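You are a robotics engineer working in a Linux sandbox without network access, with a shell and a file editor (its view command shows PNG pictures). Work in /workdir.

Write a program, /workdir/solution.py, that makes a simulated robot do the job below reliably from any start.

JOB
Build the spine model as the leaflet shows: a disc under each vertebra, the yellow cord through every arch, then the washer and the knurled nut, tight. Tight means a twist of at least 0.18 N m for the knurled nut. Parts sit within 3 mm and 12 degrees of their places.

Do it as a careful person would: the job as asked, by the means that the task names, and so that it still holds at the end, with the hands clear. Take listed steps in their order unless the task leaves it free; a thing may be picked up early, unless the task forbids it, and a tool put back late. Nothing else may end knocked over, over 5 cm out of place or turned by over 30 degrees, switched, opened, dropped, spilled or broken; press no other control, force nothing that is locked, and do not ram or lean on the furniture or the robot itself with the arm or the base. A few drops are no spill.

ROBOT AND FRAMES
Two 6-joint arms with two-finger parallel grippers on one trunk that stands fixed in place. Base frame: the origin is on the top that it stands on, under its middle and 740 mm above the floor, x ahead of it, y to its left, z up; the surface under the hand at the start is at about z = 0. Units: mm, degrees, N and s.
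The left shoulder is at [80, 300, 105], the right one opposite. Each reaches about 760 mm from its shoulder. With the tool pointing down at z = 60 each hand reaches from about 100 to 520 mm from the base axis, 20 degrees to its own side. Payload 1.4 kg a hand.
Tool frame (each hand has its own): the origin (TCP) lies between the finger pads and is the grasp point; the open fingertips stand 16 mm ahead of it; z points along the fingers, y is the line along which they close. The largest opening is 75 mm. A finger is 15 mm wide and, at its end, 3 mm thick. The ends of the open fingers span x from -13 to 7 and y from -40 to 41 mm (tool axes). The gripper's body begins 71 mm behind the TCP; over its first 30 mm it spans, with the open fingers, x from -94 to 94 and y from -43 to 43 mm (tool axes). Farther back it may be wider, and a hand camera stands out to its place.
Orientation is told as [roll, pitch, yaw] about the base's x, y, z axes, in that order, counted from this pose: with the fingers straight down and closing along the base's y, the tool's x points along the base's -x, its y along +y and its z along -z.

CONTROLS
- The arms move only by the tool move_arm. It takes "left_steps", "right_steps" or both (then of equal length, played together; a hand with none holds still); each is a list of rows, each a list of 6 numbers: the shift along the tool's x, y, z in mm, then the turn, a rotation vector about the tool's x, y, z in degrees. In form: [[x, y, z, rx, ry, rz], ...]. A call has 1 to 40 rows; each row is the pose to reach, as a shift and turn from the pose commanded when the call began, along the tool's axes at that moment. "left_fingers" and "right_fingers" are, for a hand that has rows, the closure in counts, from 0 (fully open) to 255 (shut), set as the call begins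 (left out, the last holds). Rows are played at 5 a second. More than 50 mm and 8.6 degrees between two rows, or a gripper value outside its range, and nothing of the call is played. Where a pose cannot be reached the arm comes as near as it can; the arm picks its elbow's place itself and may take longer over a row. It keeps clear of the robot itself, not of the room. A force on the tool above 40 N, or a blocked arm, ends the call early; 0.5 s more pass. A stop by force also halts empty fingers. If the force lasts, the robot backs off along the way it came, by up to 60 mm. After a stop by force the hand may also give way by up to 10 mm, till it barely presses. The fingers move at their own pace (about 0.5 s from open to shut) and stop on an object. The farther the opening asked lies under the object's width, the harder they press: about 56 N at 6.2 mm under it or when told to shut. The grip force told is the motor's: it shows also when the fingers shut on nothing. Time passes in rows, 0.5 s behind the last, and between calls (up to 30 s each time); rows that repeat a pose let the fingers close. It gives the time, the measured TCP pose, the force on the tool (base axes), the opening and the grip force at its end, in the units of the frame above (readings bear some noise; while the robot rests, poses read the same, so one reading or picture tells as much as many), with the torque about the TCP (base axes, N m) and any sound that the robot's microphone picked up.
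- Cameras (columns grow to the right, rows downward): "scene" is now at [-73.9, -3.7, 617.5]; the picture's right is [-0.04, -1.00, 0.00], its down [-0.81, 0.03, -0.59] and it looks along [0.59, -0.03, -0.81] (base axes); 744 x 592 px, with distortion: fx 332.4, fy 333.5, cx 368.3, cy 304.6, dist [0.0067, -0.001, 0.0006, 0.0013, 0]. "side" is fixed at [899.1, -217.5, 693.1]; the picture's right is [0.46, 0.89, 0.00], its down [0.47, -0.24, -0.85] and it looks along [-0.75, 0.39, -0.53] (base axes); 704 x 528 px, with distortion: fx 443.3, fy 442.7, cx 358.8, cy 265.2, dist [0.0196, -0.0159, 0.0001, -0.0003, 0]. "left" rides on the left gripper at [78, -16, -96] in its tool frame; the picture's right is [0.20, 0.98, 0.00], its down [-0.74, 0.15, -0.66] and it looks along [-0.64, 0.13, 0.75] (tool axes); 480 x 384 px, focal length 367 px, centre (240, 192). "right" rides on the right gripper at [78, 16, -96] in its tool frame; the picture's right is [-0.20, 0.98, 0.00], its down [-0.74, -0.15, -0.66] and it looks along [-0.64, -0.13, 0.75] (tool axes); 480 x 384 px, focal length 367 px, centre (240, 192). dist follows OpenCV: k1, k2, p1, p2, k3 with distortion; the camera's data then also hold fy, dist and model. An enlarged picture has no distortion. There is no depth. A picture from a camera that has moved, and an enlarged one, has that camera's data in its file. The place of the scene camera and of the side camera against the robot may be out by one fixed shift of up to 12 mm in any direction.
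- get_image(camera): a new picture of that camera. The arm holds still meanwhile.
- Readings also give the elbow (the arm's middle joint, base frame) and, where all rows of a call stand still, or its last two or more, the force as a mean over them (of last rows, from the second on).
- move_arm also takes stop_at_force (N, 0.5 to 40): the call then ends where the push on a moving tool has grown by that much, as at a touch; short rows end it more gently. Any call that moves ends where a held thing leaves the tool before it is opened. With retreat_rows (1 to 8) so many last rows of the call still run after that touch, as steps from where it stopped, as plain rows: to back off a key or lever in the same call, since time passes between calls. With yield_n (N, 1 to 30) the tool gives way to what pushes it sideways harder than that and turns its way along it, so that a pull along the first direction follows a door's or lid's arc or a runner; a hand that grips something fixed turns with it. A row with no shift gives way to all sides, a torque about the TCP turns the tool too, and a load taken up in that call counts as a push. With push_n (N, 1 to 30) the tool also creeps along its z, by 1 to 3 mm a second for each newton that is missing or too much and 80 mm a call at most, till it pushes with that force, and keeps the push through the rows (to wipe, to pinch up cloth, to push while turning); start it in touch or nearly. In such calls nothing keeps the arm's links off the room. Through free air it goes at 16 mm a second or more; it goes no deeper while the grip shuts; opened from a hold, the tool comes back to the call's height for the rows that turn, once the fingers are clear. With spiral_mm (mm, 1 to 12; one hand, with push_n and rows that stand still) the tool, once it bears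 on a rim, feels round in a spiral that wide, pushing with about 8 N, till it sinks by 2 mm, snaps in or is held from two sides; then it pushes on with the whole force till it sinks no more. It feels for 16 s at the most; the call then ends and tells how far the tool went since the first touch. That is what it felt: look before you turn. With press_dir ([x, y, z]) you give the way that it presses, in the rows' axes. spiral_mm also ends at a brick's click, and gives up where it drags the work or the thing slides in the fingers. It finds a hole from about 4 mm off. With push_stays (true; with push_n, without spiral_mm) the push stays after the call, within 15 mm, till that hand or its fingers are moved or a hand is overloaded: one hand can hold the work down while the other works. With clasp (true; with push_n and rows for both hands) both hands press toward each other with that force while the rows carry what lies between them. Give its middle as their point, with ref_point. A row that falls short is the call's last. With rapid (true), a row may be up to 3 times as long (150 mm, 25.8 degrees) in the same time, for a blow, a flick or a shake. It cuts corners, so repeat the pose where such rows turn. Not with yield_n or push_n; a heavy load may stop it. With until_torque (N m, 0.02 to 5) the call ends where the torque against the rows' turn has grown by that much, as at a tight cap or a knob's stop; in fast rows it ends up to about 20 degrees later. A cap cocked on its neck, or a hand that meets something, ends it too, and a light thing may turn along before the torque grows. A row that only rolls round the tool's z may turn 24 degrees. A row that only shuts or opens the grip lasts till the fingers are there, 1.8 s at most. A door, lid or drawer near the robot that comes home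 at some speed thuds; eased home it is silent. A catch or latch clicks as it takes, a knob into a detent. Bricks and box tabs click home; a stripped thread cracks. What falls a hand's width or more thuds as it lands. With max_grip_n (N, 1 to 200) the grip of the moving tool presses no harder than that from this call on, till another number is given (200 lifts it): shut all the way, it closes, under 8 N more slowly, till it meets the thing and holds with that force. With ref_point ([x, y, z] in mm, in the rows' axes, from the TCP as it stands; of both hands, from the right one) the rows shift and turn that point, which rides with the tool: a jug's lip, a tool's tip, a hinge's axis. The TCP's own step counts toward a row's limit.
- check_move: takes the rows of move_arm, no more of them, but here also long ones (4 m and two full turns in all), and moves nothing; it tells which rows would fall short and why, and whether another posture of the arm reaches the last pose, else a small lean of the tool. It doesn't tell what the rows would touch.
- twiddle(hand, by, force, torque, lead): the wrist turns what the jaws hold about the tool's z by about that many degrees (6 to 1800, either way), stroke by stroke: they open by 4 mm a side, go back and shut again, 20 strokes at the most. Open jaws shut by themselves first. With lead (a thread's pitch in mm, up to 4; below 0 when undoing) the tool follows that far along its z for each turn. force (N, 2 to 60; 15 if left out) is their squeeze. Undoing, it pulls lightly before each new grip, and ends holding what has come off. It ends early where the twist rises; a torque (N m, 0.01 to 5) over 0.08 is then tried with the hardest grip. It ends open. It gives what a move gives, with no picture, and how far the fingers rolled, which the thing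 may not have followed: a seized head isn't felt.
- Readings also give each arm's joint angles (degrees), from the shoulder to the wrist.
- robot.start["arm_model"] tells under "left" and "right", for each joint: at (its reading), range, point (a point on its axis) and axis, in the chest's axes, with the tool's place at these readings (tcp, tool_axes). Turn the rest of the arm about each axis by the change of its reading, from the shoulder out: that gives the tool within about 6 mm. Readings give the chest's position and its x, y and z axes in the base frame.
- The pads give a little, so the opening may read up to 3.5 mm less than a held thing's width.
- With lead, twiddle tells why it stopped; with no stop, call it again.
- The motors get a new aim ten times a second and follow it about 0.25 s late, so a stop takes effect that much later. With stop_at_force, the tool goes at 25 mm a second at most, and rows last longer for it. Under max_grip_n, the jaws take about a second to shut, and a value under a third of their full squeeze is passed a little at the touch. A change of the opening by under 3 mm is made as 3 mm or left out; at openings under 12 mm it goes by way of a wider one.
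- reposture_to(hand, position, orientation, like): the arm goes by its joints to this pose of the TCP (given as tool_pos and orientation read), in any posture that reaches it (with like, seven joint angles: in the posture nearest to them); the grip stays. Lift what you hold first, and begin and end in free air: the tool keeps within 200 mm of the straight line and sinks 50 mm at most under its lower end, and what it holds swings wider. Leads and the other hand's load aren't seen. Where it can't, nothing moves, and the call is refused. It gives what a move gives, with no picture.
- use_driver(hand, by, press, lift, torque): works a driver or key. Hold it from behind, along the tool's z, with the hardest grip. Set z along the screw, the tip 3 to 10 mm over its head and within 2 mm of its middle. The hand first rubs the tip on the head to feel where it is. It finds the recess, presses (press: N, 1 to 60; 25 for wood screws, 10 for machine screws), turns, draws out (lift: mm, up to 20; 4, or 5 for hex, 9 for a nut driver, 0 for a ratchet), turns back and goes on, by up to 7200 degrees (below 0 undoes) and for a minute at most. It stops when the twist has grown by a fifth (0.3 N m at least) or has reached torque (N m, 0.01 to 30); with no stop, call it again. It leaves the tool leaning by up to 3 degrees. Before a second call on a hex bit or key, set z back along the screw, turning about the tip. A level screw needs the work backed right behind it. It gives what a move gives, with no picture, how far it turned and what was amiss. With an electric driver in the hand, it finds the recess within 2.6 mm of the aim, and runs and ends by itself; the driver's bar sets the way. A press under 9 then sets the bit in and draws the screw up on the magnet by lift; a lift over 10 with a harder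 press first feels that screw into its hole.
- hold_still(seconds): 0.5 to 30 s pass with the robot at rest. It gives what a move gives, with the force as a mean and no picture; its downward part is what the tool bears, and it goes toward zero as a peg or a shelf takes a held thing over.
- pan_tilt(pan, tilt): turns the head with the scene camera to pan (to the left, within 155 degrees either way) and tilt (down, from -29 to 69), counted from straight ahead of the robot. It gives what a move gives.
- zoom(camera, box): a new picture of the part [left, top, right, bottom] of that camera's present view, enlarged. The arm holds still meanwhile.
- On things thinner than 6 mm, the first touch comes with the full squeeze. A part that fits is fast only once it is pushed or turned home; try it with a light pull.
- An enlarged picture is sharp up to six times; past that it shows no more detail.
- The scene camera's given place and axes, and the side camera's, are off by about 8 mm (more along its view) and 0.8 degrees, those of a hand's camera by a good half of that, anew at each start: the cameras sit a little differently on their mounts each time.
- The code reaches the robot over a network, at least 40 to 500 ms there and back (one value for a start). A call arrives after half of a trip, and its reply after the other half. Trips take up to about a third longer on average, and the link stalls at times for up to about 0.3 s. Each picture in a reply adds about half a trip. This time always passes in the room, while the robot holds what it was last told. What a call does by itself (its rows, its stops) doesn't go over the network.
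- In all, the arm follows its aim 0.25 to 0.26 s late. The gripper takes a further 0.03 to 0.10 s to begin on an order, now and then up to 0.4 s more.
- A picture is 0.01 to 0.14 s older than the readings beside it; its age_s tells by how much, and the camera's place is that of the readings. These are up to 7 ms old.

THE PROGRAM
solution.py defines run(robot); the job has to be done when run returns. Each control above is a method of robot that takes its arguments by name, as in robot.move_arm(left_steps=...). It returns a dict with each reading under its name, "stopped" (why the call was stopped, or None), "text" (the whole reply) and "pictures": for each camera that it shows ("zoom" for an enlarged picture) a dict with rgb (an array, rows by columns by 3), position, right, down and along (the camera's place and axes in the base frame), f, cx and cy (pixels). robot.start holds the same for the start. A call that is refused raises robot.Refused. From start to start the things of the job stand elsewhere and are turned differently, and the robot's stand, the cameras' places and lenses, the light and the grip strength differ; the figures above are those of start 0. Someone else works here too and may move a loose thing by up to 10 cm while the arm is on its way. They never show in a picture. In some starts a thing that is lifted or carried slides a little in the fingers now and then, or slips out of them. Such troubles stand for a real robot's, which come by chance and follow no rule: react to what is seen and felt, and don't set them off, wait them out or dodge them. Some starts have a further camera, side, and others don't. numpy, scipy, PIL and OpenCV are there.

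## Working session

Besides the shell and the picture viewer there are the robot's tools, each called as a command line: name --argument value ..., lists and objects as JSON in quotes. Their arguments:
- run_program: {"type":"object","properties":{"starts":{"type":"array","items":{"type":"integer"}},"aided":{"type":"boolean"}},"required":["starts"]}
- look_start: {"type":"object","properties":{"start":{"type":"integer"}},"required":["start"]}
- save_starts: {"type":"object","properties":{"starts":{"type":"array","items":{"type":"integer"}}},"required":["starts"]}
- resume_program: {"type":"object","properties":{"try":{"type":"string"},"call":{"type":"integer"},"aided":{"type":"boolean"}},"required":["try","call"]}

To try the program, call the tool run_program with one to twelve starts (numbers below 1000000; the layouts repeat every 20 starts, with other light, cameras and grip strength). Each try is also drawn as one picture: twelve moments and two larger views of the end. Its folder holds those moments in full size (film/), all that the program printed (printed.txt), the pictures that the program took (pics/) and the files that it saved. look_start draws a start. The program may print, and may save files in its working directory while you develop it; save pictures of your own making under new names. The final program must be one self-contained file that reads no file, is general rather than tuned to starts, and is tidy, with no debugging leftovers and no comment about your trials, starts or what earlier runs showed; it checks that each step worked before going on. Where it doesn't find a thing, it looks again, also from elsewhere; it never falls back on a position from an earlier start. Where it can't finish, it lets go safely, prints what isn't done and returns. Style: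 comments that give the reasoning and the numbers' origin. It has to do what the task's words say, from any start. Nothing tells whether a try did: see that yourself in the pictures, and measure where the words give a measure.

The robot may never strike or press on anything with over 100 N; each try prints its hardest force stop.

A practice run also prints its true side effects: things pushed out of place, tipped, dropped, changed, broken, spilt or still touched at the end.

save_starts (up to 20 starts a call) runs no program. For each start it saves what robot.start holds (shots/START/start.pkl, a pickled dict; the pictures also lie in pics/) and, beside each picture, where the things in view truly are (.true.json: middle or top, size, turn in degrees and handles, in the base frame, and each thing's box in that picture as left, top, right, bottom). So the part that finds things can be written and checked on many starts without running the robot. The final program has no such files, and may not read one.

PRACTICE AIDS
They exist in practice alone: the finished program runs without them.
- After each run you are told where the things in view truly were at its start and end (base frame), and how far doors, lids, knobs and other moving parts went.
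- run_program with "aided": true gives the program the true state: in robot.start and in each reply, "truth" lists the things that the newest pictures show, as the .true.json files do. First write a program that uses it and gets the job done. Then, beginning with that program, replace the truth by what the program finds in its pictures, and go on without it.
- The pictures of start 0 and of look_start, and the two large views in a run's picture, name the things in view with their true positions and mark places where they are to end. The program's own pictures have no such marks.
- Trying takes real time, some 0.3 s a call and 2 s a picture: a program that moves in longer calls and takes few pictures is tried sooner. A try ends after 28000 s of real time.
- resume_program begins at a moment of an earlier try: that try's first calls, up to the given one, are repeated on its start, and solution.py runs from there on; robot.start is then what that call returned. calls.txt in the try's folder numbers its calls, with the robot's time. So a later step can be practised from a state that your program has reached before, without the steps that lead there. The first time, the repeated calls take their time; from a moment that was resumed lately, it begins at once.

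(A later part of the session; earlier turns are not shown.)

```bash
cd /workdir && cat src/92_nut.py src/95_run.py
```

```text
# ----------------------------------------------------------------- the nut

# The arms cannot stand a hand upright over the rod, so a leaning hand swings round it;
# this lean leaves the joints the longest swing.
TURNING_TILT = 71.0
TURNING_WIDTH = 46.0
TIGHT = 0.18
NUT_TRAVEL = NUT_RESTS - SEAT - sum(kind.height for kind in ORDER[:-1])
STEADYING = 12.0        # so much on its base keeps the stand from turning up to twice TIGHT


class Finisher(Builder):
    """Runs the nut down and tightens it."""

    turned, twist = 0.0, 0.0        # degrees that the nut has been turned, and the most twist in the last stroke
    first_height = None             # where it was seen before any turn

    def at_nut(self, arm, azimuths):
        """Postures, and their room, with the fingers' lower edges on the nut's knurled rim."""
        rim = self.stack[-1].place + 6 * UP
        return arm.ik(np.array([hand_pose(rim, TURNING_TILT, azimuth) @ rigid((-FINGER_EDGE, 0, -6))
                                for azimuth in azimuths]))

    def swing(self, arm, but=()):
        """The azimuths of the longest free stroke, clockwise."""
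        azimuths = bearing(self.stand[:3, 3] - arm.points[0]) + np.arange(80, -81, -4)
        postures, room = self.at_nut(arm, azimuths)
        gaps = clearance(arm, postures, self.things(arm, [ROD, CORD, *self.stack[-3:], *but]), TURNING_WIDTH)
        runs, count = ndimage.label((room > 6) & (gaps > 6))
        return max((azimuths[runs == run + 1] for run in range(count)), key=len, default=azimuths[:0])

    def steadying_pose(self, arm):
        """Where this hand can bear on the base and be least in the way of the other's strokes."""
        other = self.other(arm)
        base = self.stand @ rigid((BASE_BEHIND, 0, BASE_TOP))
        spots = [apply(base @ rigid(turn=yaw * UP), [BASE_HALF - 16, across, 0])
                 for yaw in (0, 90, 180, 270) for across in (-35, -12, 12, 35)]
        poses = np.array([rigid(spot) @ grip_pose(tilt, bearing(spot - arm.points[0]) + swing, 0)
                          for spot in spots for tilt in (48, 38) for swing in (-45, -30, -15, 0, 15, 30, 45)])
        postures, room = arm.ik(poses)
        gaps = clearance(arm, postures, self.things(arm, [PEDESTAL, other]), 14)
        # Lifted by 12 mm, the fingertips' own gap to the base no longer hides that to the pedestal.
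        gaps = np.minimum(gaps, clearance(arm, postures, [(PEDESTAL, moved(self.stand, -12 * UP))], 14))
        room = np.minimum(room, arm.ik(np.array([drawn_back(pose, STAND_OFF) for pose in poses]))[1])
        # To press, the hand is aimed some 80 mm into the table, and the robot's guard goes by that aim.
        allowed = clearance(arm, arm.pressing(postures, STEADYING), [], 14, floor=-999) > 0
        usable = (room > 7) & (gaps > 7) & allowed
        if not usable.any():
            raise Trouble('no hand can steady the stand')
        strokes = self.at_nut(other, self.swing(other, [arm])[::2])[0]
        free = [np.clip(arms_apart(other, strokes, arm, posture), 0, 12).sum() for posture in postures[usable]]
        # After a setback it takes one of the next best.
        return poses[usable][np.argsort(-(free + gaps[usable]))[2 * self.setbacks % usable.sum()]]

    def steady(self, arm):
        """Hold the stand down; by its own weight alone it would turn along with the nut."""
        goal = self.steadying_pose(arm)
        arm.open_to(14)
        self.go(arm, arm.ik(drawn_back(goal, STAND_OFF))[0])
        arm.slide(moved(goal, 28 * UP))
        arm.slide(moved(goal, 11 * UP))
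        before = self.felt(arm, 'force')
        arm.slide(moved(goal, -4 * UP), 20, trim=False)
        touching = arm.line(moved(goal, (arm.pose[2, 3] - goal[2, 3]) * UP))[-1:]
        arm.follow(np.vstack([touching, arm.pressing(touching, STEADYING)]), 25, trim=False)
        log('steady', arm.name, goal[:3, 3], goal[:3, 2], arm.pose[:3, 3] - goal[:3, 3], before, arm.reading('force'))
        if self.felt(arm, 'force') - before < STEADYING / 3:
            raise Trouble('the hand does not bear on the base')

    def felt(self, arm, what):
        """The upright part of the force or torque; under a hard grip single readings chatter."""
        return np.mean([self.link.call('hold_still', seconds=0.5)[f'{arm.name}_{what}'][2] for _ in range(4)])

    def swing_to(self, arm, azimuth, speed=200, **options):
        now = azimuth + wrap(heading(arm.fk(arm.aim)) - azimuth)
        arm.follow(self.at_nut(arm, np.linspace(now, azimuth, 25))[0], speed, **options)

    def sight_nut(self, arm, azimuths):
        """Where the nut is, as this hand's camera sees it from the middle and the ends of its swing."""
        nut, places = self.stack[-1], []
        for azimuth in (azimuths[-1], azimuths.mean(), azimuths[0]):
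            self.swing_to(arm, azimuth)
            seen = self.sight_stacked(self.eyes[arm].look(nut.place, 30), nut, (4, 8))
            show('nut', seen)
            log('nut', azimuth, seen.score, seen.part.place - nut.place, seen.part.place)
            places += [seen.part.place] * int(seen.score > 0.4)
        if not places:
            raise Trouble('the nut is not to be seen on the rod')
        return np.r_[np.mean(places, axis=0)[:2], np.median(places, axis=0)[2]]

    def tighten(self, arm, azimuths, wanted, friction):
        """A stroke in ever smaller steps, until the twist is as wanted; gives the most that was felt."""
        azimuth, twists = azimuths[0], [0.0]
        while azimuth > azimuths[-1] and np.mean(twists[-2:]) <= wanted:
            # A seated nut's twist grows by 0.0055 N m a degree; a step makes up a third of what is missing.
            step = np.clip((wanted - max(self.twist, *twists[-2:])) / 0.0055 / 3, 5, 16)
            azimuth = max(azimuth - step, azimuths[-1])
            self.swing_to(arm, azimuth, 150, trim=False)
            twist = arm.reading('torque')[2] - friction
            twists.append(self.felt(arm, 'torque') - friction if max(twist, twists[-1]) > 0.07 else twist)
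        log('tighten', friction, np.array(twists), arm.width, arm.reading('grasp_force'))
        return np.convolve(twists, [0.5, 0.5]).max()

    def stroke(self, arm, azimuths, wanted):
        """Take the nut anew and turn it on."""
        to_go = NUT_TRAVEL / PITCH * 360 - self.turned
        self.swing_to(arm, azimuths[0])
        if to_go <= 0:
            # Coming clockwise with open fingers shows what the joints' friction adds to the reading.
            azimuths = azimuths[2:]
            self.swing_to(arm, azimuths[0])
            friction = self.felt(arm, 'torque')
        # While the nut should run freely the grip is light, so that it slips if the nut seats early.
        arm.fingers(255, 2, max_grip_n=12 if to_go > 0 else 200)
        if abs(arm.width - 2 * NUT.radius + 1.5) > 4:
            raise Trouble('the fingers did not close on the nut')
        if to_go > 0:
            self.swing_to(arm, azimuths[-1], trim=False)
        else:
            self.twist = self.tighten(arm, azimuths, wanted, friction)
        turn = wrap(azimuths[0] - heading(arm.pose))
        log('stroke', to_go, turn, arm.width, self.twist)
        arm.open_to(TURNING_WIDTH)
        self.turned += turn
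        self.stack[-1].pose = moved(self.stack[-1].pose, -np.clip(to_go, 0, turn) / 360 * PITCH * UP)

    def turn_nut(self, arm):
        nut, azimuths = self.stack[-1], self.swing(arm)
        log('swing', arm.name, azimuths[:1], azimuths[-1:])
        if len(azimuths) < 10:
            raise Trouble('there is no room to turn the nut')
        middle = arm.fk(self.at_nut(arm, [azimuths.mean()])[0][0])
        arm.open_to(TURNING_WIDTH)
        arm.follow(find_way(arm, arm.ik(drawn_back(middle, 40))[0], self.things(arm)))
        arm.slide(middle)
        nut.pose = moved(nut.pose, self.sight_nut(arm, azimuths) - nut.place)
        self.first_height = self.first_height or nut.place[2]
        # The twist is read to about 0.05 N m, so the aim is well above what is asked; a weak grip settles for less.
        wanted, most = 1.7 * TIGHT, max(self.turned, NUT_TRAVEL / PITCH * 360) + 900
        self.twist = 0.0
        while self.twist <= wanted:
            if self.turned > most:
                raise Trouble('the nut does not get tight')
            self.stroke(arm, azimuths, wanted)
            if self.twist > TIGHT * 2 / 3:
                wanted = max(wanted - 0.025, 1.15 * TIGHT)
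        if self.first_height - self.sight_nut(arm, azimuths)[2] < NUT_TRAVEL / 2:
            raise Trouble('the nut binds above the washer')

    def come_away(self, arm):
        """Draw back the turning hand, which has room for that in the middle of its swing, and then the other."""
        with suppress(Trouble):
            arm.open_to(TURNING_WIDTH)
            if self.off_axis(arm) < 25:
                self.swing_to(arm, bearing(self.stand[:3, 3] - arm.points[0]))
        for hand in (arm, self.other(arm)):
            with suppress(Trouble):
                if self.off_axis(hand) < 90:
                    hand.slide(drawn_back(moved(hand.pose, 10 * UP), 30), trim=False)

    def screw_down(self):
        """One hand steadies the stand while the other turns the nut."""
        arm = max(self.arms, key=lambda arm: len(self.swing(arm, [self.other(arm)])))
        try:
            self.steady(self.other(arm))
            checkpoint(self)
            self.turn_nut(arm)
        finally:
            self.come_away(arm)


# --------------------------------------------------------- the whole job

class Job(Finisher):
    """Takes the steps in order, and after a setback looks at everything anew and tries again."""

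    def persist(self, step, tries):
        holds = []
        for self.setbacks in range(tries):
            checkpoint(self)
            try:
                if holds:
                    self.recover(holds)
                return step()
            except Trouble as trouble:
                log('TROUBLE', trouble)
                if self.setbacks == tries - 1:
                    raise
                holds.append([arm for arm in self.arms if arm.load])

    def recover(self, holds):
        """Find out how things stand; holds lists the arms that had a load at each setback so far."""
        for arm in holds[-1]:
            if not self.holds(arm):
                if self.off_axis(arm) < 25:
                    self.settle(arm)
                arm.load = None
            elif sum(arm in then for then in holds) % 2:
                return self.go(self.other(arm), self.rest(self.other(arm)))
            else:
                # A hold that has failed twice is given up for a new one.
                self.set_aside(arm)
        self.review()

    def prepare(self):
        try:
            self.get_ready()
        except Trouble:
            self.get_ready()

    def build(self):
        for count, kind in enumerate(ORDER):
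            self.persist(lambda: len(self.stack) > count or self.add(kind), 8)
        self.persist(self.screw_down, 4)

    def withdraw(self):
        """Lay down what is still held, and take both hands clear."""
        for arm in sorted(self.arms, key=lambda arm: bool(arm.load)):
            for release in (self.set_aside, self.set_aside, self.let_go):
                with suppress(Trouble):
                    if arm.load:
                        release(arm)
            with suppress(Trouble):
                self.go(arm, self.rest(arm))


def run(robot):
    job = Job(robot)
    try:
        job.prepare()
        job.build()
    except Trouble as trouble:
        log('GAVE UP', trouble)
        missing = [kind.name for kind in ORDER[len(job.stack):]]
        print(f'Not done: {trouble}. Still to go on: {", ".join(missing) or "nothing"}; the nut is not tight.')
    if job.stand is not None:
        job.withdraw()
```

```bash
cd /workdir && cat src/70_bench.py; cat t18.py t22.py; cat x_full.py x_aided.py x_stack.py; cat build.py
```

```text
# --------------------------------------------------------------- the bench

class Bench:
    """What is known of the table, and the looking and travelling that keeps it known."""

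    def __init__(self, robot):
        self.link = Link(robot)
        self.arms = [Arm(self.link, name) for name in ('left', 'right')]
        self.scene = Camera(self.link, 'scene')
        self.eyes = {arm: Camera(self.link, arm.name, arm) for arm in self.arms}
        self.mat = self.leaflet = self.equipment = self.stand = None
        self.base = None                # the stand's base plate as the scene camera sees it
        self.loose, self.stack = [], []

    def other(self, arm):
        return self.arms[arm is self.arms[0]]

    def things(self, arm, but=()):
        """All that this arm has to keep clear of, but for some parts or shapes."""
        things = [(POST, np.eye(4)), (CLOTH, self.mat), (EQUIPMENT, self.equipment),
                  (LEAFLET, self.leaflet @ rigid(turn=(0, LEAFLET_LEAN, 0)))]
        things += [(shape, self.stand) for shape in (ROD, CORD, PEDESTAL) if shape not in but]
        things += [(part.kind.shape, part.pose) for part in self.loose + self.stack if part not in but]
        other = self.other(arm)
        return things if other in but else things + [other]

    def screens(self, but=()):
        """Centres and radii of balls that stand for what may hide something from a camera."""
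        balls = [(centres[0], radii) for centres, radii in (arm_balls(arm, arm.q[None]) for arm in self.arms)]
        things = [(shape, self.stand) for shape in (ROD, CORD, PEDESTAL) if shape not in but]
        things += [(part.kind.shape, part.pose) for part in self.loose + self.stack if part not in but]
        balls += [(apply(pose, shape.balls[:, :3]), shape.balls[:, 3]) for shape, pose in things]
        return np.vstack([centres for centres, _ in balls]), np.concatenate([radii for _, radii in balls])

    def rest(self, arm):
        """A posture swung outward and high, clear of the mat and of the scene camera's view of it."""
        azimuth = 55 * arm.side
        return arm.ik(hand_pose(arm.points[0] * [1, 1, 0] + 230 * level(azimuth) + 260 * UP, 45, azimuth))[0]

    def make_way(self, arm, postures, margin=10.0):
        """Send the other arm to rest if it is near these postures of this one."""
        other = self.other(arm)
        if arms_apart(arm, postures, other, other.q, load=arm.load).min() < margin:
            other.follow(find_way(other, self.rest(other), self.things(other)))

    def go(self, arm, posture, margin=14.0):
        """Travel to a posture by a free way."""
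        self.make_way(arm, posture[None])
        if np.abs(posture - arm.q).max() > 0.5:
            arm.follow(find_way(arm, posture, self.things(arm), margin), 120 if arm.load else 170)

    def vantages(self, arm, point, wishes, margin=20.0, but=()):
        """Those postures that are free and from which the hand's camera sees a point.

        A wish is (distance, tilt, azimuth, dip); dip is the angle by which the point is to
        appear under the fingertips.
        """
        eye = self.eyes[arm].local[:3, 3]
        poses = []
        for distance, tilt, azimuth, dip in wishes:
            ray = apply(rigid(turn=(0, dip, 0)), unit([FINGER_EDGE, 0, 16] - eye))
            poses.append(hand_pose(point, tilt, azimuth) @ rigid(-eye - distance * ray))
        postures, room = arm.ik(np.array(poses))
        postures = postures[room > 4]
        if len(postures):
            postures = postures[clearance(arm, postures, self.things(arm, but), load=arm.load) >= margin]
        return postures

    def get_ready(self):
        """Raise and swing out both arms, find everything on the table, and calibrate on it."""
        for arm in self.arms:
            if self.stand is None and arm.pose[2, 3] < 150:
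                arm.slide(hand_pose(arm.pose[:3, 3] + [-20, 0, 70], 25, 0))
            arm.follow(find_way(arm, self.rest(arm), [] if self.stand is None else self.things(arm)))
        plan = self.overview()
        self.find_surroundings(plan)
        fit, base = self.find_base(plan, 0)
        view = self.scene.look(base[:3, 3] + 200 * UP, 90)
        ways = [base @ rigid(turn=yaw * UP) @ rigid((-BASE_BEHIND, 0, -BASE_TOP / 2)) for yaw in (0, 90, 180, 270)]
        fits = [find_cord_tip(view, apply(stand, CORD_TIP), 10, 1.5)[1] for stand in ways]
        log('base', fit, base[:3, 3], 'cord', np.array(fits))
        if min(fit, max(fits)) < 0.25:
            raise Trouble('the stand is not to be seen')
        self.stand = ways[np.argmax(fits)]
        self.loose = []
        self.calibrate(self.survey(plan), view)
        self.find_surroundings(plan)
        self.base = self.find_base(plan, bearing(self.stand[:3, 0]))[1]

    def find_surroundings(self, plan):
        mat = rounded(MAT_HALF, 12), (-2, 1, 1)
        score, rough = find_plate(plan, (330, 10, MAT_TOP), *mat, range(-25, 26), 130, 0.4)
        if score < 0.25:
            raise Trouble('the mat is not to be seen')
        self.mat = find_plate(plan, rough[:3, 3], *mat, bearing(rough[:3, 0]) + np.arange(-0.6, 0.7, 0.3), 4, 0.8)[1]
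        behind = self.mat @ rigid((MAT_HALF[0] + 30, 0, -MAT_TOP))
        self.leaflet = find_leaflet(self.scene.look(apply(behind, [20, -160, 40]), 130), behind)
        self.equipment = find_equipment(plan, self.mat)
        log('mat', score, self.mat[:3, 3], bearing(self.mat[:3, 0]), apply(np.linalg.inv(self.mat), [self.leaflet[:3, 3], self.equipment[:3, 3]]).ravel())

    def find_base(self, plan, yaw):
        """Fit and pose of the stand's square base plate, turned by about this yaw."""
        plate = np.vstack([rounded([BASE_HALF] * 2, 20) + side * BASE_TOP / 2 * UP for side in (-1, 1)]), NUT.tone
        rough = find_plate(plan, apply(self.mat, BASE_TOP / 2 * UP), *plate, yaw + np.arange(-45, 45, 3), 200, 0.6)[1]
        return find_plate(plan, rough[:3, 3], *plate, bearing(rough[:3, 0]) + np.arange(-3, 3.1, 0.5), 5, 1.2)

    def move_stand(self, motion):
        self.stand = motion @ self.stand
        for part in self.stack:
            part.pose = motion @ part.pose

    def ground(self, points, margin=0.0):
        """The height of table, mat or base plate under points; the margin widens the upper ones."""
        on_base = np.abs(apply(np.linalg.inv(self.stand), points) - [BASE_BEHIND, 0, 0])[..., :2].max(axis=-1)
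        return MAT_TOP * (inside_mat(self.mat, points) > -margin) + BASE_TOP * (on_base < BASE_HALF + margin)

    def resting(self, sighting):
        """The sighted part at the height at which it can rest."""
        part, balls = sighting.part, sighting.kind.shape.balls
        above_lowest = part.top[2] - (apply(part.pose, balls[:, :3])[:, 2] - balls[:, 3]).min()
        for height in (MAT_TOP + BASE_TOP, MAT_TOP, 0):
            part = sighting.at_height(height + above_lowest)
            # A level part that overlaps an edge lies on top of it; a leaning one has its low side down below.
            if self.ground(part.place, part.kind.radius - 5 if part.slope < 5 else -25) >= height:
                return part

    def overview(self):
        """Six enlargements by the scene camera that cover all that the arms can reach ahead."""
        return Plan([self.scene.look([x, y, MAT_TOP], 150) for x in (250, 520) for y in (-240, 20, 280)])

    def survey(self, plan):
        """Look in a plan for the parts that are neither stacked nor known; gives the new sightings."""
        found = {}
        for kind in VERTEBRAE + [DISC, NUT, WASHER]:
            placed = self.loose + self.stack + [arm.load[0] for arm in self.arms if arm.load]
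            missing = ORDER.count(kind) - sum(part.kind is kind for part in placed)
            taken = np.array([part.place for part in self.loose] + [self.stand[:3, 3]])
            tops = candidates(plan, kind, self.mat, self.leaflet) if missing else []
            tops = [top for top in tops if np.linalg.norm((taken - top)[:, :2], axis=1).min() > 26 and top[0] > 130
                    and EQUIPMENT.distance(apply(np.linalg.inv(self.equipment), [top]))[0] > -5]
            sightings = []
            for top in tops[:missing + 3]:
                sighting = Sighting(plan.view_of(top), Part(kind, np.eye(4)).with_top(top), 8, 1.2, self.screens())
                if kind in VERTEBRAE:
                    find_yaw(sighting)
                if sighting.convinces(0.15):
                    find_attitude([sighting], sighting.score < 0.55 or inside_mat(self.mat, top) < 25)
                show(kind.name + ('+' if sighting.convinces() else '-'), sighting)
                # Edge-on, a flat part would fit any straight line.
                if sighting.convinces() and sighting.part.pose[:3, 2] @ sighting.patch.axes[2] < -0.3:
                    sightings.append(sighting)
                if sum(sighting.score > 0.62 for sighting in sightings) == missing:
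                    break
            for sighting in sorted(sightings, key=lambda s: -s.score)[:missing]:
                self.loose.append(self.resting(sighting))
                found[self.loose[-1]] = sighting
                log('found', kind.name, sighting.score, self.loose[-1].place, self.loose[-1].yaw, self.loose[-1].slope)
        return found

    def review(self):
        """Rest both arms, forget the parts that are no longer where they were, and seek them anew."""
        for arm in self.arms:
            self.go(arm, self.rest(arm))
        plan = self.overview()
        fit, base = self.find_base(plan, bearing(self.base[:3, 0]))
        motion = base @ np.linalg.inv(self.base)
        log('base', fit, (base - self.base)[:3, 3], turn_of(motion)[2])
        # The plate's place and turn repeat to within 1 mm and 1 degree.
        if fit > 0.4 and max(np.linalg.norm((base - self.base)[:3, 3]), abs(turn_of(motion)[2])) > 2.5:
            self.base = base
            self.move_stand(motion)
        for part in list(self.loose):
            sighting = Sighting(plan.view_of(part.top), part, 5, 1.2, self.screens([part]))
            if sighting.shown > 0.7 and not sighting.convinces():
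                show('gone ' + part.kind.name, sighting)
                self.loose.remove(part)
        self.survey(plan)

    def search(self, kind):
        """Seek a missing part, if need be with the hands' cameras, which see behind the stand and the arms."""
        self.review()
        behind = apply(np.linalg.inv(self.mat), self.stand[:3, 3]) * [0, 1, 0] + [120, 0, 0]
        for x, y in ((None, None), (0, 130), (-170, 60), (100, 250), (-100, 280)):
            for arm in self.arms:
                if any(part.kind is kind for part in self.loose):
                    return
                point = apply(self.mat, behind if x is None else [x, y * arm.side, 0])
                wishes = [(distance, tilt, bearing(point - arm.points[0]) - swing * arm.side, 15)
                          for swing in (25, 0) for distance in (280, 240) for tilt in (5, 20, 35)]
                for posture in self.vantages(arm, point, wishes, but=[self.other(arm)])[:1]:
                    self.go(arm, posture)
                    self.survey(Plan([self.eyes[arm].look()]))

    def calibrate(self, sightings, cord_view):
        """Look at the parts and the stand from many postures, and fit arms and cameras to that."""
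        fit = Calibration([self.scene, *self.eyes.values()])
        marks = {part: Landmark(part.top, (15, 15, 0.3 if inside_mat(self.mat, part.place) > 25 else 6))
                 for part in sightings}
        cord = Landmark(apply(self.stand, CORD_TIP), (15, 15, 1.0))
        for part, sighting in sightings.items():
            fit.sights.append((sighting.patch.view, fit.across(sighting.patch, sighting.shift), marks[part], 0))
        from_scene = list(fit.sights)

        def measure(view, screens, reach, scale):
            screens = apply(view.pose, screens[0]), screens[1]
            for part, mark in marks.items():
                if view.camera.arm and view.border(mark.place) > 8:
                    sighting = Sighting(view, part.with_top(mark.place), reach, scale, screens)
                    if sighting.shown > 0.75 and sighting.convinces():
                        fit.note(sighting.patch, sighting.sharpen(1.0, [UP]).shift, mark)
            if view.border(cord.place) > 8:
                patch, score, shift = find_cord_tip(view, cord.place, reach, scale * 1.5, screens)
                if score > 0.55:
                    fit.note(patch, shift, cord)

        views = [(cord_view, (np.zeros((0, 3)), np.zeros(0)))]
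        measure(*views[0], 10, 1.0)
        for arm in self.arms:
            for count, (point, wishes) in enumerate(self.calibration_looks(arm)):
                # Until a few looks are in, the hand may be 25 mm from where it is thought to be.
                margin = 35 if count < 3 else 22
                postures = self.vantages(arm, point, wishes, margin)
                if not len(postures):
                    log('no vantage', count)
                    continue
                self.go(arm, postures[0], margin)
                view = self.eyes[arm].look()
                if not any(tip[0].camera.arm is arm for tip in fit.fingertips):
                    self.measure_fingertips(arm, fit)
                centres, radii = arm_balls(arm, arm.q[None])
                views.append((view, (apply(np.linalg.inv(view.pose), centres[0]), radii)))
                measure(*views[-1], 45 if count < 2 else 20, 0.8)
                fit.solve()
                log('cal', count, arm.pose[:3, 3], len(fit.sights), fit.stray, arm.offset, self.eyes[arm].mount)
            self.go(arm, self.rest(arm))
        # With all roughly right, every picture is measured anew and finely, now the rod too.
        fit.sights = from_scene
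        for view, screens in views:
            measure(view, screens, 4, 2.0)
        fit.solve()
        near = self.stand[:3, 3] + cord.change * [1, 1, 0]
        cuts = [rod_patch(view, near, low, low + 50, 8, 2.5, (apply(view.pose, screens[0]), screens[1]))
                for view, screens in views[1:] for low in (SEAT + 10, ROD_TOP - 70)
                if view.border(near + np.outer([low, low + 50], UP)).min() > 10]
        rod = Landmark(near, (15, 15, 1.0))
        agreed = find_rod(cuts, near, 8) - near
        for patch, outline in cuts:
            expected = np.array([agreed @ patch.axes[0], 0])
            score, shift = patch.locate(outline + np.r_[expected, 0, 0, 0, 0], (1.6, 0))
            show('rod', patch, outline, expected + shift, score)
            if score > 0.5:
                fit.note(patch, expected + shift, rod, ways=1)
        fit.solve()
        log('cal', len(fit.sights), fit.stray, *[(a.offset, self.eyes[a].mount) for a in self.arms], self.scene.mount)
        log('rod', rod.place, 'cord', cord.place - rod.place, bearing(cord.place - rod.place))
        if fit.stray > 4 or min(sum(sight[0].camera.arm is arm for sight in fit.sights) for arm in self.arms) < 12:
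            raise Trouble('the arms could not be calibrated')
        self.stand = rigid([*rod.place[:2], MAT_TOP], bearing(cord.place - rod.place) * UP)
        for part, mark in marks.items():
            part.pose = part.with_top(mark.place).pose

    def calibration_looks(self, arm):
        """Points and wishes for looks that spread over the postures which the job needs."""
        foot = self.stand[:3, 3]
        ahead = bearing(foot - arm.points[0])
        near = apply(self.mat, [0, 140 * arm.side, 0])
        looks = [(foot + 100 * UP, 310, 30, ahead + swing * arm.side) for swing in (0, -25, 35)]
        looks += [(near, 260, tilt, azimuth * arm.side) for tilt, azimuth in ((5, 10), (0, -100), (30, -30), (42, -50))]
        looks += [(foot + 190 * UP, 215, 45, ahead + swing * arm.side) for swing in (-35, 0, 35)]
        return [(point, [(distance + more, tilt + lean, azimuth, dip) for dip in (0, 10, 18)
                         for more in (0, 30, -25) for lean in (0, 8)]) for point, distance, tilt, azimuth in looks]

    def measure_fingertips(self, arm, fit):
        """The fingertips, seen at two openings, tie the camera to the fingers."""
        for width in (22, 75):
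            arm.open_to(width)
            for side in (-1, 1):
                view = self.eyes[arm].look(apply(arm.pose, [4, side * width / 2, 10]), 22)
                patch, score, shift = find_fingertip(view, arm, side)
                if score > 0.4:
                    fit.note_fingertip(patch, shift)
        fit.solve()

from dev import *
for run,call,kind in (("036_start93",309,DISC),):
    J=load_state(run,call,Replay(run))
    part=[p for p in J.loose if p.kind is kind][0]
    print(run,part.place,part.slope,'in mat frame',apply(np.linalg.inv(J.mat),part.place),'leaflet',apply(np.linalg.inv(J.leaflet),part.place),len(J.failed))
    arm=J.arms[0]; print(' offset',arm.offset)
    grips=grips_for(kind,ALL_TILTS)
    for leeway in (14,7):
        backs=(0,20,50)
        postures, room = arm.ik(np.array([drawn_back(part.pose @ grip, back) for grip in grips for back in backs]))
        room=room.reshape(-1,3).min(axis=1)-3
        width=2*kind.radius+leeway
        T=J.things(arm,[part,J.other(arm)])
        G=np.array([clearance(arm,postures,[t],width,floor=-99).reshape(-1,3).min(axis=1) for t in T[:7]])+10-leeway
        centres,radii=arm_balls(arm,postures,width)
        ground = MAT_TOP * (inside_mat(J.mat, centres) > -radii) + np.where(radii > 5, 6, -2.5) + min(0,part.place[2])
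        gr=(centres[...,2]-radii-ground).min(axis=1).reshape(-1,3).min(axis=1)
        allv=np.vstack([room,G,gr])
        for k in np.argsort(-allv.min(axis=0))[:5]:
            print('  ',leeway,'tilt',ALL_TILTS[k//36],'az',k%36*10,'room,post,cloth,equip,leaflet,rod,cord,ped,ground',allv[:,k].round(1))
from dev import *
import itertools
for run,call in (("036_start93",309),("035_start73",298),("035_start60",325)):
    J=load_state(run,call,Replay(run)); arm=J.arms[0]
    part=[p for p in J.loose if p.kind is DISC][0]
    T=J.things(arm,[part,J.other(arm)])
    for roll in (0,-5,5):
        opts=list(itertools.product((15,22,30,34,38,41,45),range(-90,91,5)))
        grips=[turned(moved(grip_pose(t,a,0.3+abs(roll)*.36),t/45*level(a)),roll*level(a),0*UP) for t,a in opts]
        P,room=arm.ik(np.array([drawn_back(part.pose@g,b) for g in grips for b in (0,20,50)]))
        room=room.reshape(-1,3).min(axis=1)-3
        G=np.array([clearance(arm,P,[t],48,floor=-99).reshape(-1,3).min(axis=1) for t in (T[1],T[3])])
        c,r=arm_balls(arm,P,48)
        gr=(c[...,2]-r-MAT_TOP*(inside_mat(J.mat,c)>-r)-np.where(r>5,6,-2.5)-min(0,part.place[2])).min(axis=1).reshape(-1,3).min(axis=1)
        ok=(room>0)&(gr>0)
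        for k in np.argsort(-(G.min(axis=0)-99*~ok))[:3]:
            sh,pose=T[3]; d=sh.distance(apply(np.linalg.inv(pose),c[3*k:3*k+3].reshape(-1,3))).reshape(3,-1)-r
            b,i=np.unravel_index(d.argmin(),d.shape)
            print(run[-2:],'roll',roll,opts[k],'cloth,leaflet',G[:,k].round(1),'by',b,apply(np.linalg.inv(arm.fk(P[3*k+b])),c[3*k+b,i]).round(),r[i])
MINUTES = 140
MINUTES = 150
def _true(job, tag):
    T = job.link.call('get_image', camera='scene').get('truth', []); T = T.get('things', []) if isinstance(T, dict) else T
    log('true', tag, *[(t['name'][-5:], t['centre'], t.get('yaw'), t.get('tilt')) for t in T if t['name'] in ('knurled nut', 'spine stand')])
_felt, _stroke = Finisher.felt, Finisher.stroke
def _f(self, arm, what):
    v = _felt(self, arm, what)
    if what == 'torque': _true(self, 'felt %.2f az %.1f w %.1f' % (v, heading(arm.pose), arm.width))
    return v
def _s(self, *a):
    if not self.turned: _true(self, 'first')
    _stroke(self, *a); _true(self, 'after %.0f' % self.turned)
Finisher.felt, Finisher.stroke = _f, _s
MINUTES = 50
_thread = Builder.thread
def _t(self, arm):
    if arm.load[0].kind is NUT:
        self.line_up(arm); checkpoint(self); raise _Stop('nut lined up')
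    return _thread(self, arm)
Builder.thread = _t
"""python3 build.py [dev|final] [experiment.py] [run:call]: join src/*.py into solution.py; lines with log( are dev only"""
import sys,glob,re,pickle,base64
s=''.join(open(f).read() for f in sorted(glob.glob('/workdir/src/*.py')))
if sys.argv[1]=='final':
    s=''.join(l for l in s.splitlines(True) if not re.match(r'\s*(log|show|checkpoint)\(',l))
    s=s.rstrip()+'\n'
else:
    res=None
    s+='\ndef resume(job): job.build(); job.withdraw()\n'
    for f in sys.argv[2:]:
        if ':' in f:
            run,call=f.split(':'); h=open(f'/workdir/runs/{run}/states.pkl','rb')
            while not res:
                n,blob=pickle.load(h)
                if n==int(call): res=(n,base64.b64encode(blob).decode())
        else: s+='\n'+open(f).read()
    s+=f'\n_RESUME = {res!r}\n'+open('/workdir/show.py').read()+open('/workdir/harness.py').read()
compile(s,'solution.py','exec'); open('/workdir/solution.py','w').write(s); print(len(s.splitlines()),'lines')
```

```bash
cd /workdir && cat src/30_parts.py src/40_space.py; cat harness.py; cat ed.py kt
```

```text
# ------------------------------------------------------------------ shapes

# Sizes were measured in enlarged pictures. A part's origin is the bottom of its hole;
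# a vertebra's x axis points to its arch. The stand's origin is under the rod, on the
# mat, and its x axis points to the cord.
MAT_TOP, MAT_HALF = 10.0, np.array([150.0, 270.0])
ROD_RADIUS, ROD_TOP, SEAT = 3.0, 238.0, 62.0
THREAD_RADIUS, THREAD_START, PITCH = 2.7, 220.0, 1.0
NUT_RESTS = ROD_TOP - 11        # the nut slides this far down before its thread takes
CORD_RADIUS, CORD_TOP, CORD_BEHIND = 5.0, 216.0, 30.5
CORD_TIP = np.array([CORD_BEHIND, 0, CORD_TOP])
BASE_HALF, BASE_TOP, BASE_BEHIND = 65.0, 12.0, 12.5


class Shape:
    """Upright elliptic drums (half axes, bottom, top), rods (ends, radius) and boxes."""

    def __init__(self, drums=(), rods=(), boxes=()):
        self.drums, self.boxes = drums, [np.array(box, float) for box in boxes]
        self.starts, self.ends, self.radii = (np.array([rod[k] for rod in rods], float) for k in range(3))
        corners = [[s * a, s * b, z] for a, b, *heights in drums for z in heights for s in (-1, 1)]
        corners += [end + s * r for *ends, r in zip(self.starts, self.ends, self.radii)
                    for end in ends for s in (-1, 1)]
        corners += [corner for box in self.boxes for corner in box]
        self.low, self.high = np.min(corners, axis=0), np.max(corners, axis=0)

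    def distance(self, p):
        """Distance of points from the surface, below zero inside."""
        found = []
        for a, b, bottom, top in self.drums:
            radial = np.hypot(p[:, 0], p[:, 1]) * (1 - 1 / (np.hypot(p[:, 0] / a, p[:, 1] / b) + 1e-9))
            found.append(beyond(np.c_[radial, np.maximum(bottom - p[:, 2], p[:, 2] - top)]))
        for low, high in self.boxes:
            found.append(beyond(np.maximum(low - p, p - high)))
        if len(self.radii):
            along = self.ends - self.starts
            apart = p[:, None] - self.starts
            share = np.clip((apart * along).sum(axis=2) / ((along ** 2).sum(axis=1) + 1e-9), 0, 1)
            found.append((np.linalg.norm(apart - share[..., None] * along, axis=2) - self.radii).min(axis=1))
        return np.min(found, axis=0)

    @cached_property
    def balls(self):
        """Balls (centre, radius) that stand for the shape where it is carried or hides something."""
        ring = level(np.arange(0, 360, 22.5))
        out = [[*spot, r] for start, end, r in zip(self.starts, self.ends, self.radii)
               for spot in np.linspace(start, end, int(np.linalg.norm(end - start) / (1.5 * r)) + 2)]
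        for a, b, bottom, top in self.drums:
            r = min(a, (top - bottom) / 2)
            out += [[*(spot * [a - 2, b - 2, 0] + z * UP), 2] for z in (bottom + 2, top - 2) for spot in ring]
            out += [[*(spot * [a - r, b - r, 0] + (top - r) * UP), r] for spot in ring[::2]]
        return np.array(out)


def beyond(gaps):
    return np.linalg.norm(np.maximum(gaps, 0), axis=-1) + np.minimum(gaps.max(axis=-1), 0)


class Kind:
    """A sort of part. Its body is made of convex pieces, each a list of rings (inset, z)."""

    def __init__(self, name, half_axes, pieces, tone, rods=(), hole=3.75, hue=None):
        self.name, self.half_axes, self.pieces = name, np.array(half_axes), pieces
        self.tone, self.hole, self.hue = np.array(tone, np.float32), hole, hue
        self.radius, self.height = half_axes[1], pieces[-1][-1][1]
        self.shape = Shape([(*(self.half_axes - min(rings)[0]), rings[0][1], rings[-1][1]) for rings in pieces], rods)


def hue_tone(hue):
    """Weights of the log colour channels under which this hue stands out."""
    return 0.8 * np.cos(np.radians(2 * hue - np.array([0, 120, 240])))


def vertebra(colour, half_width, wing, hue):
    rods = [((44, 0, 10), (67, 0, 7), 3.3), ((44, 0, 10), (67, 0, 13), 3.3)]
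    for s in (-1, 1):
        joint = (28, 15.7 * s, 14)
        rods += [((12, 14 * s, 14), joint, 3.5), (joint, (44, 0, 10), 5), (joint, (34, wing * s, 16), 3.5),
                 (joint, (39.6, 15.8 * s, 24), 3.9), ((44, 4 * s, 10), (44, 9 * s, 7), 3.5)]
    body = [[(1, 0), (0, 1.5), (2.5, 11.5)], [(2.5, 11.5), (0, 21.5), (1, 23)]]
    return Kind(colour + ' vertebra', (18.3, half_width), body, hue_tone(hue), rods, hue=hue)


DISC = Kind('disc', (20.5, 20.5), [[(1.5, 0), (0.4, 2), (0, 4), (0.4, 6), (1.5, 8)]], (0.6, 0.2, 0.2))
WASHER = Kind('washer', (13, 13), [[(0, 0), (0, 4)]], (0, 0, 0))
NUT = Kind('nut', (13.7, 13.7), [[(5.7, 0), (5.7, 4)], [(1, 4), (0, 5), (0, 14), (1, 15)]], (-0.33,) * 3, hole=3.3)
# From the bottom up, as the leaflet numbers them; the hue is OpenCV's, 0 to 180.
VERTEBRAE = [vertebra('purple', 24.5, 36.3, 138), vertebra('blue', 24.0, 38.3, 109),
             vertebra('green', 23.4, 41.1, 68), vertebra('orange', 22.6, 37.4, 11),
             vertebra('red', 21.7, 32.3, 0)]
ORDER = [kind for bone in VERTEBRAE for kind in (DISC, bone)] + [WASHER, NUT]

ROD = Shape(rods=[((0, 0, SEAT), (0, 0, ROD_TOP - 1), ROD_RADIUS)])
CORD = Shape(rods=[((CORD_BEHIND, 0, SEAT - 15), (CORD_BEHIND, 0, CORD_TOP - CORD_RADIUS), CORD_RADIUS)])
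PEDESTAL = Shape(drums=[(24, 28, 0, SEAT)], rods=[((8, -33, 43), (8, 33, 43), 13)],
                 boxes=[[(BASE_BEHIND - BASE_HALF, -BASE_HALF, 0), (BASE_BEHIND + BASE_HALF, BASE_HALF, BASE_TOP)]])

# What stands round the job. The leaflet (A3, on two fins) and the equipment have their origins at
# the foot of the side that faces the mat; the cloth is in the mat's frame, the post in the robot's.
LEAFLET_LEAN = 30.0
LEAFLET = Shape(boxes=[[(-2, -210, 0), (6, 210, 305)], [(0, -160, 0), (130, 160, 230)]])
EQUIPMENT = Shape(boxes=[[(-170, -400, -10), (420, -5, 100)]])
CLOTH = Shape(rods=[((175, 380, -10), (225, 380, -10), 75), ((160, 430, -10), (240, 430, -10), 85)])
POST = Shape(rods=[((0, 0, 0), (0, 0, 50), 55), ((0, 0, 50), (-60, 0, 600), 40)])


class Part:
    def __init__(self, kind, pose):
        self.kind, self.pose = kind, pose

    @property
    def place(self):
        return self.pose[:3, 3]

    @property
    def top(self):
        return apply(self.pose, self.kind.height * UP)

    def with_top(self, top):
        return Part(self.kind, moved(self.pose, top - self.top))

    @property
    def yaw(self):
        return bearing(self.pose[:3, 0])

    @property
    def slope(self):
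        return np.degrees(np.arccos(min(1, self.pose[2, 2])))


# --------------------------------------------------------- keeping clear

# A finger in the tool frame, from pictures of one hand by the other: at each z its
# flared edge's x and its thickness. Its other edge runs straight, at FINGER_EDGE.
FINGER = [(16, -4, 3), (10, -9, 4.5), (5, -13, 5.5), (0, -17, 6.5), (-7, -23, 8), (-15, -31, 10),
          (-25, -42, 13), (-35, -54, 16), (-45, -68, 20), (-58, -91, 24)]
FINGER_EDGE = 7.0
LINK_BALLS = 11         # so many of an arm's balls, the last ones, lie behind the hand
# The hull of its last 36 mm as its own camera shows it, from the inner corner at that edge.
FINGERTIP = np.array([(-1.3, 0, 0), (0, 0, -1.3), (0, 2.5, 0), (-11, 0, 0), (-11, 2.5, 0), (0, -0.5, -16),
                      (0, 5.5, -16), (0, -1, -36), (0, 8.9, -36), (-41, -1, -36)])


def hand_balls(side, width):
    """Balls (centre, radius) that fill the fingers, the gripper's body and its camera."""
    out = []
    for z, flare, thick in FINGER:
        r = thick / 2
        for x in np.linspace(flare + r, FINGER_EDGE - r, int((FINGER_EDGE - flare) / max(r * 1.3, 4)) + 1):
            out += [(x, s * (width / 2 + r), min(z, 16 - r), r) for s in (-1, 1)]
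    out += [(-85, y, -69, 6) for y in range(-24, 25, 8)]
    out += [(x, y, -75, 12) for x in range(-72, 1, 14) for y in (-32, -16, 0, 16, 32)]
    out += [(-84, 0, -96, 15)] + [(-44, 0, z, 32) for z in (-110, -140, -170)]
    out += [(x, -side * (x + 14) * 0.18, -116, 7) for x in range(0, 75, 12)]
    return np.array(out + [(89, -side * 19, -110, 18)])


def arm_balls(arm, postures, width=None, load=None):
    """Centres (for each posture) and radii of the balls of hand and load, then of the links."""
    links = arm.links(postures)
    hand = hand_balls(arm.side, arm.width if width is None else width)
    if load:
        held = load[0].kind.shape.balls
        hand = np.vstack([hand, np.c_[apply(load[1], held[:, :3]), held[:, 3]]])
    p = arm.points
    groups = [(5, apply(arm.tool, hand[:, :3]), hand[:, 3]),
              (3, np.array([p[3], p[4], p[4] + 25 * arm.axes[4]]), [48, 42, 42]),
              (2, np.linspace(p[2], p[3], 6)[:-1] + [0, 0, 30], [62, 45, 45, 45, 45]),
              (1, np.linspace(p[1], p[2], 5)[1:-1], [45] * 3)]
    centres = [balls @ links[:, j, :3, :3].transpose(0, 2, 1) + links[:, None, j, :3, 3] for j, balls, _ in groups]
    return np.concatenate(centres, axis=1), np.concatenate([radii for *_, radii in groups])


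def clearance(arm, postures, things, width=None, load=None, floor=MAT_TOP):
    """For each posture, the least gap up to 40 mm to the things, each a (shape, pose) or the other arm."""
    centres, radii = arm_balls(arm, postures, width, load)
    gaps = np.minimum(centres[..., 2] - floor - radii, 40)
    for thing in things:
        if isinstance(thing, Arm):
            gaps[:, 0] = np.minimum(gaps[:, 0], arms_apart(arm, postures, thing, thing.q, width, load))
            continue
        shape, pose = thing
        local = (centres - pose[:3, 3]) @ pose[:3, :3]
        near = np.maximum(shape.low - local, local - shape.high).max(axis=2) - radii < gaps
        if near.any():
            gaps[near] = np.minimum(gaps[near], shape.distance(local[near]) - np.broadcast_to(radii, near.shape)[near])
    # The robot's guard, which goes by the motors, keeps the hand off its own upper arm and off a box round either base.
    elbow = arm.links(postures)[:, 1] @ np.r_[arm.points[2], 1]
    own = [np.linalg.norm(centres - arm.points[1] - s * (elbow[:, None, :3] - arm.points[1]), axis=2) - 55
           for s in (0, 0.2, 0.4, 0.6)]
    own += [beyond(np.abs(each - arm.points[0] * [1, side, 0]) - [50, 112, 80]) for side in (-1, 1)
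            for each in (centres, arm_balls(arm, postures - arm.offset, width, load)[0])]
    gaps[:, :-LINK_BALLS] = np.minimum(gaps, np.min(own, axis=0) - radii)[:, :-LINK_BALLS]
    return gaps.min(axis=1)


def arms_apart(arm, postures, other, at, width=None, load=None):
    """The gap to the other arm at a posture, both as it is and as the robot's guard reckons it from the motors."""
    gaps = []
    for as_read in (0, 1):
        mine, my_radii = arm_balls(arm, postures - as_read * arm.offset, width, load)
        theirs, their_radii = arm_balls(other, at[None] - as_read * other.offset, load=other.load)
        theirs, their_radii = np.vstack([theirs[0], other.points[:2]]), np.r_[their_radii, 55, 55]
        apart = cdist(mine.reshape(-1, 3), theirs) - their_radii
        gaps.append((apart.min(axis=1).reshape(len(postures), -1) - my_radii).min(axis=1) - 5)
    return np.minimum(*gaps)


def dense(way, step=1.5):
    """The corners of a way in joint space, joined by postures this many degrees apart."""
    legs = [np.linspace(a, b, int(np.abs(b - a).max() / step) + 2)[1:] for a, b in zip(way[:-1], way[1:])]
    return np.vstack(legs)


def find_way(arm, goal, things, margin=14.0):
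    """Postures from here to the goal that keep the margin, or what the two ends have of it."""
    ends = np.array([arm.q, goal])
    at_ends = clearance(arm, ends, things, load=arm.load)

    def free(a, b):
        way = dense([a, b])
        # The margin is asked in full from 12 degrees away from either end.
        away = np.abs(way[:, None] - ends).max(axis=2) / 12
        needed = np.minimum(margin, (at_ends - 1 + away * (margin - np.minimum(at_ends, 0))).min(axis=1))
        return all((clearance(arm, way[k::4], things, load=arm.load) >= needed[k::4]).all()
                   for k in range(min(4, len(way))))

    if free(*ends):
        return dense(ends)
    # Two trees grow from the ends toward random postures, mostly near the direct way.
    random = np.random.default_rng(0)
    trees = [[[ends[0]]], [[ends[1]]]]
    for attempt in range(700):
        near = ends[0] + random.random() * (ends[1] - ends[0])
        target = near + random.normal(size=6) * (10 + attempt / 10) + [0, -10, 10, 0, 0, 0]
        if arm.room(target) < 3 or clearance(arm, target[None], things, load=arm.load)[0] < margin:
            continue
        reached = []
        for tree in trees:
            branch = min(tree, key=lambda b: np.abs(b[-1] - target).max())
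            for start in (tree[0], branch)[:1 + (branch is not tree[0])]:
                if free(start[-1], target):
                    tree.append(start + [target])
                    reached.append(tree[-1])
                    break
        if len(reached) == 2:
            way = reached[0] + reached[1][-2::-1]
            for k in range(len(way) - 2, 0, -1):
                if free(way[k - 1], way[k + 1]):
                    del way[k]
            return dense(way)
    raise Trouble(f'the {arm.name} arm finds no free way')


# ---- dev harness
import pickle as _pickle, time as _time, traceback as _tb
np.set_printoptions(precision=2, suppress=True, linewidth=220)
_out = open('out.txt', 'w')
_state = {'n': _RESUME[0] if _RESUME else 0, 'clock': 0}
def log(*a):
    _out.write('[%d %.0fs] ' % (_state['n'], _state['clock']) + ' '.join('%.2f' % b if isinstance(b, (float, np.floating)) else str(b) for b in a) + '\n'); _out.flush()
_T0 = _time.time()
class _Stop(BaseException): pass
class _Proxy:
    def __init__(s, robot):
        s.robot = robot; s.start = robot.start; s.Refused = robot.Refused
        s.file = open('replay.pkl', 'wb'); s.keep('start', {'first': _state['n']}, robot.start)
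    def keep(s, name, kw, r):
        r = dict(r); r['wall'] = _time.time() - _T0
        r['pictures'] = {k: {**p, 'rgb': cv2.imencode('.jpg', p['rgb'], [cv2.IMWRITE_JPEG_QUALITY, 97, cv2.IMWRITE_JPEG_SAMPLING_FACTOR, cv2.IMWRITE_JPEG_SAMPLING_FACTOR_444])[1]} for k, p in (r.get('pictures') or {}).items()}
        _pickle.dump((name, kw, r), s.file); s.file.flush()
    def __getattr__(s, name):
        def f(**kw):
            if _time.time() - _T0 > 60 * globals().get('MINUTES', 40): raise _Stop('real time is up')
            try: r = getattr(s.robot, name)(**kw)
            except s.robot.Refused as e:
                s.keep(name, kw, {'refused': str(e)}); raise
            _state['n'] += 1; _state['clock'] = r.get('clock', _state['clock']); s.keep(name, kw, r); return r
        return f
def checkpoint(job):
    with open('states.pkl', 'ab') as f: _pickle.dump((_state['n'], _freeze(job)), f)
    log('checkpoint')
_run = run
def run(robot):
    t = _time.process_time()
    try:
        if _RESUME:
            import base64
            resume(_thaw(base64.b64decode(_RESUME[1]), _Proxy(robot)))
        else: _run(_Proxy(robot))
    except Exception: log(_tb.format_exc()); print('CRASH')
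    except _Stop as e: log('STOP', e); print('STOP', e)
    log('cpu', _time.process_time() - t, 'wall', _time.time() - _T0)
def sub(f,a,b,n=1):
    f='/workdir/src/'+f if not f.startswith('/') else f
    s=open(f).read(); assert s.count(a)>=1,(f,a); open(f,'w').write(s.replace(a,b) if n==0 else s.replace(a,b,n))
#!/bin/bash
export OMP_NUM_THREADS=1 OPENBLAS_NUM_THREADS=1
timeout 560 python3 kintest.py 0 1 2 3 4 5 6 7 8 9 > /tmp/k0.txt 2>&1 &
timeout 560 python3 kintest.py 10 11 12 13 14 15 16 17 18 19 > /tmp/k1.txt 2>&1; wait
cat /tmp/k0.txt /tmp/k1.txt | sed -E 's/^\[0\] //; s/ vertebra//; s/^(stage [a-z]+ [a-z]).*/\1/; s/ stand \[.*//' | uniq | tr '\n' ';' | sed 's/==/\n/g'
```

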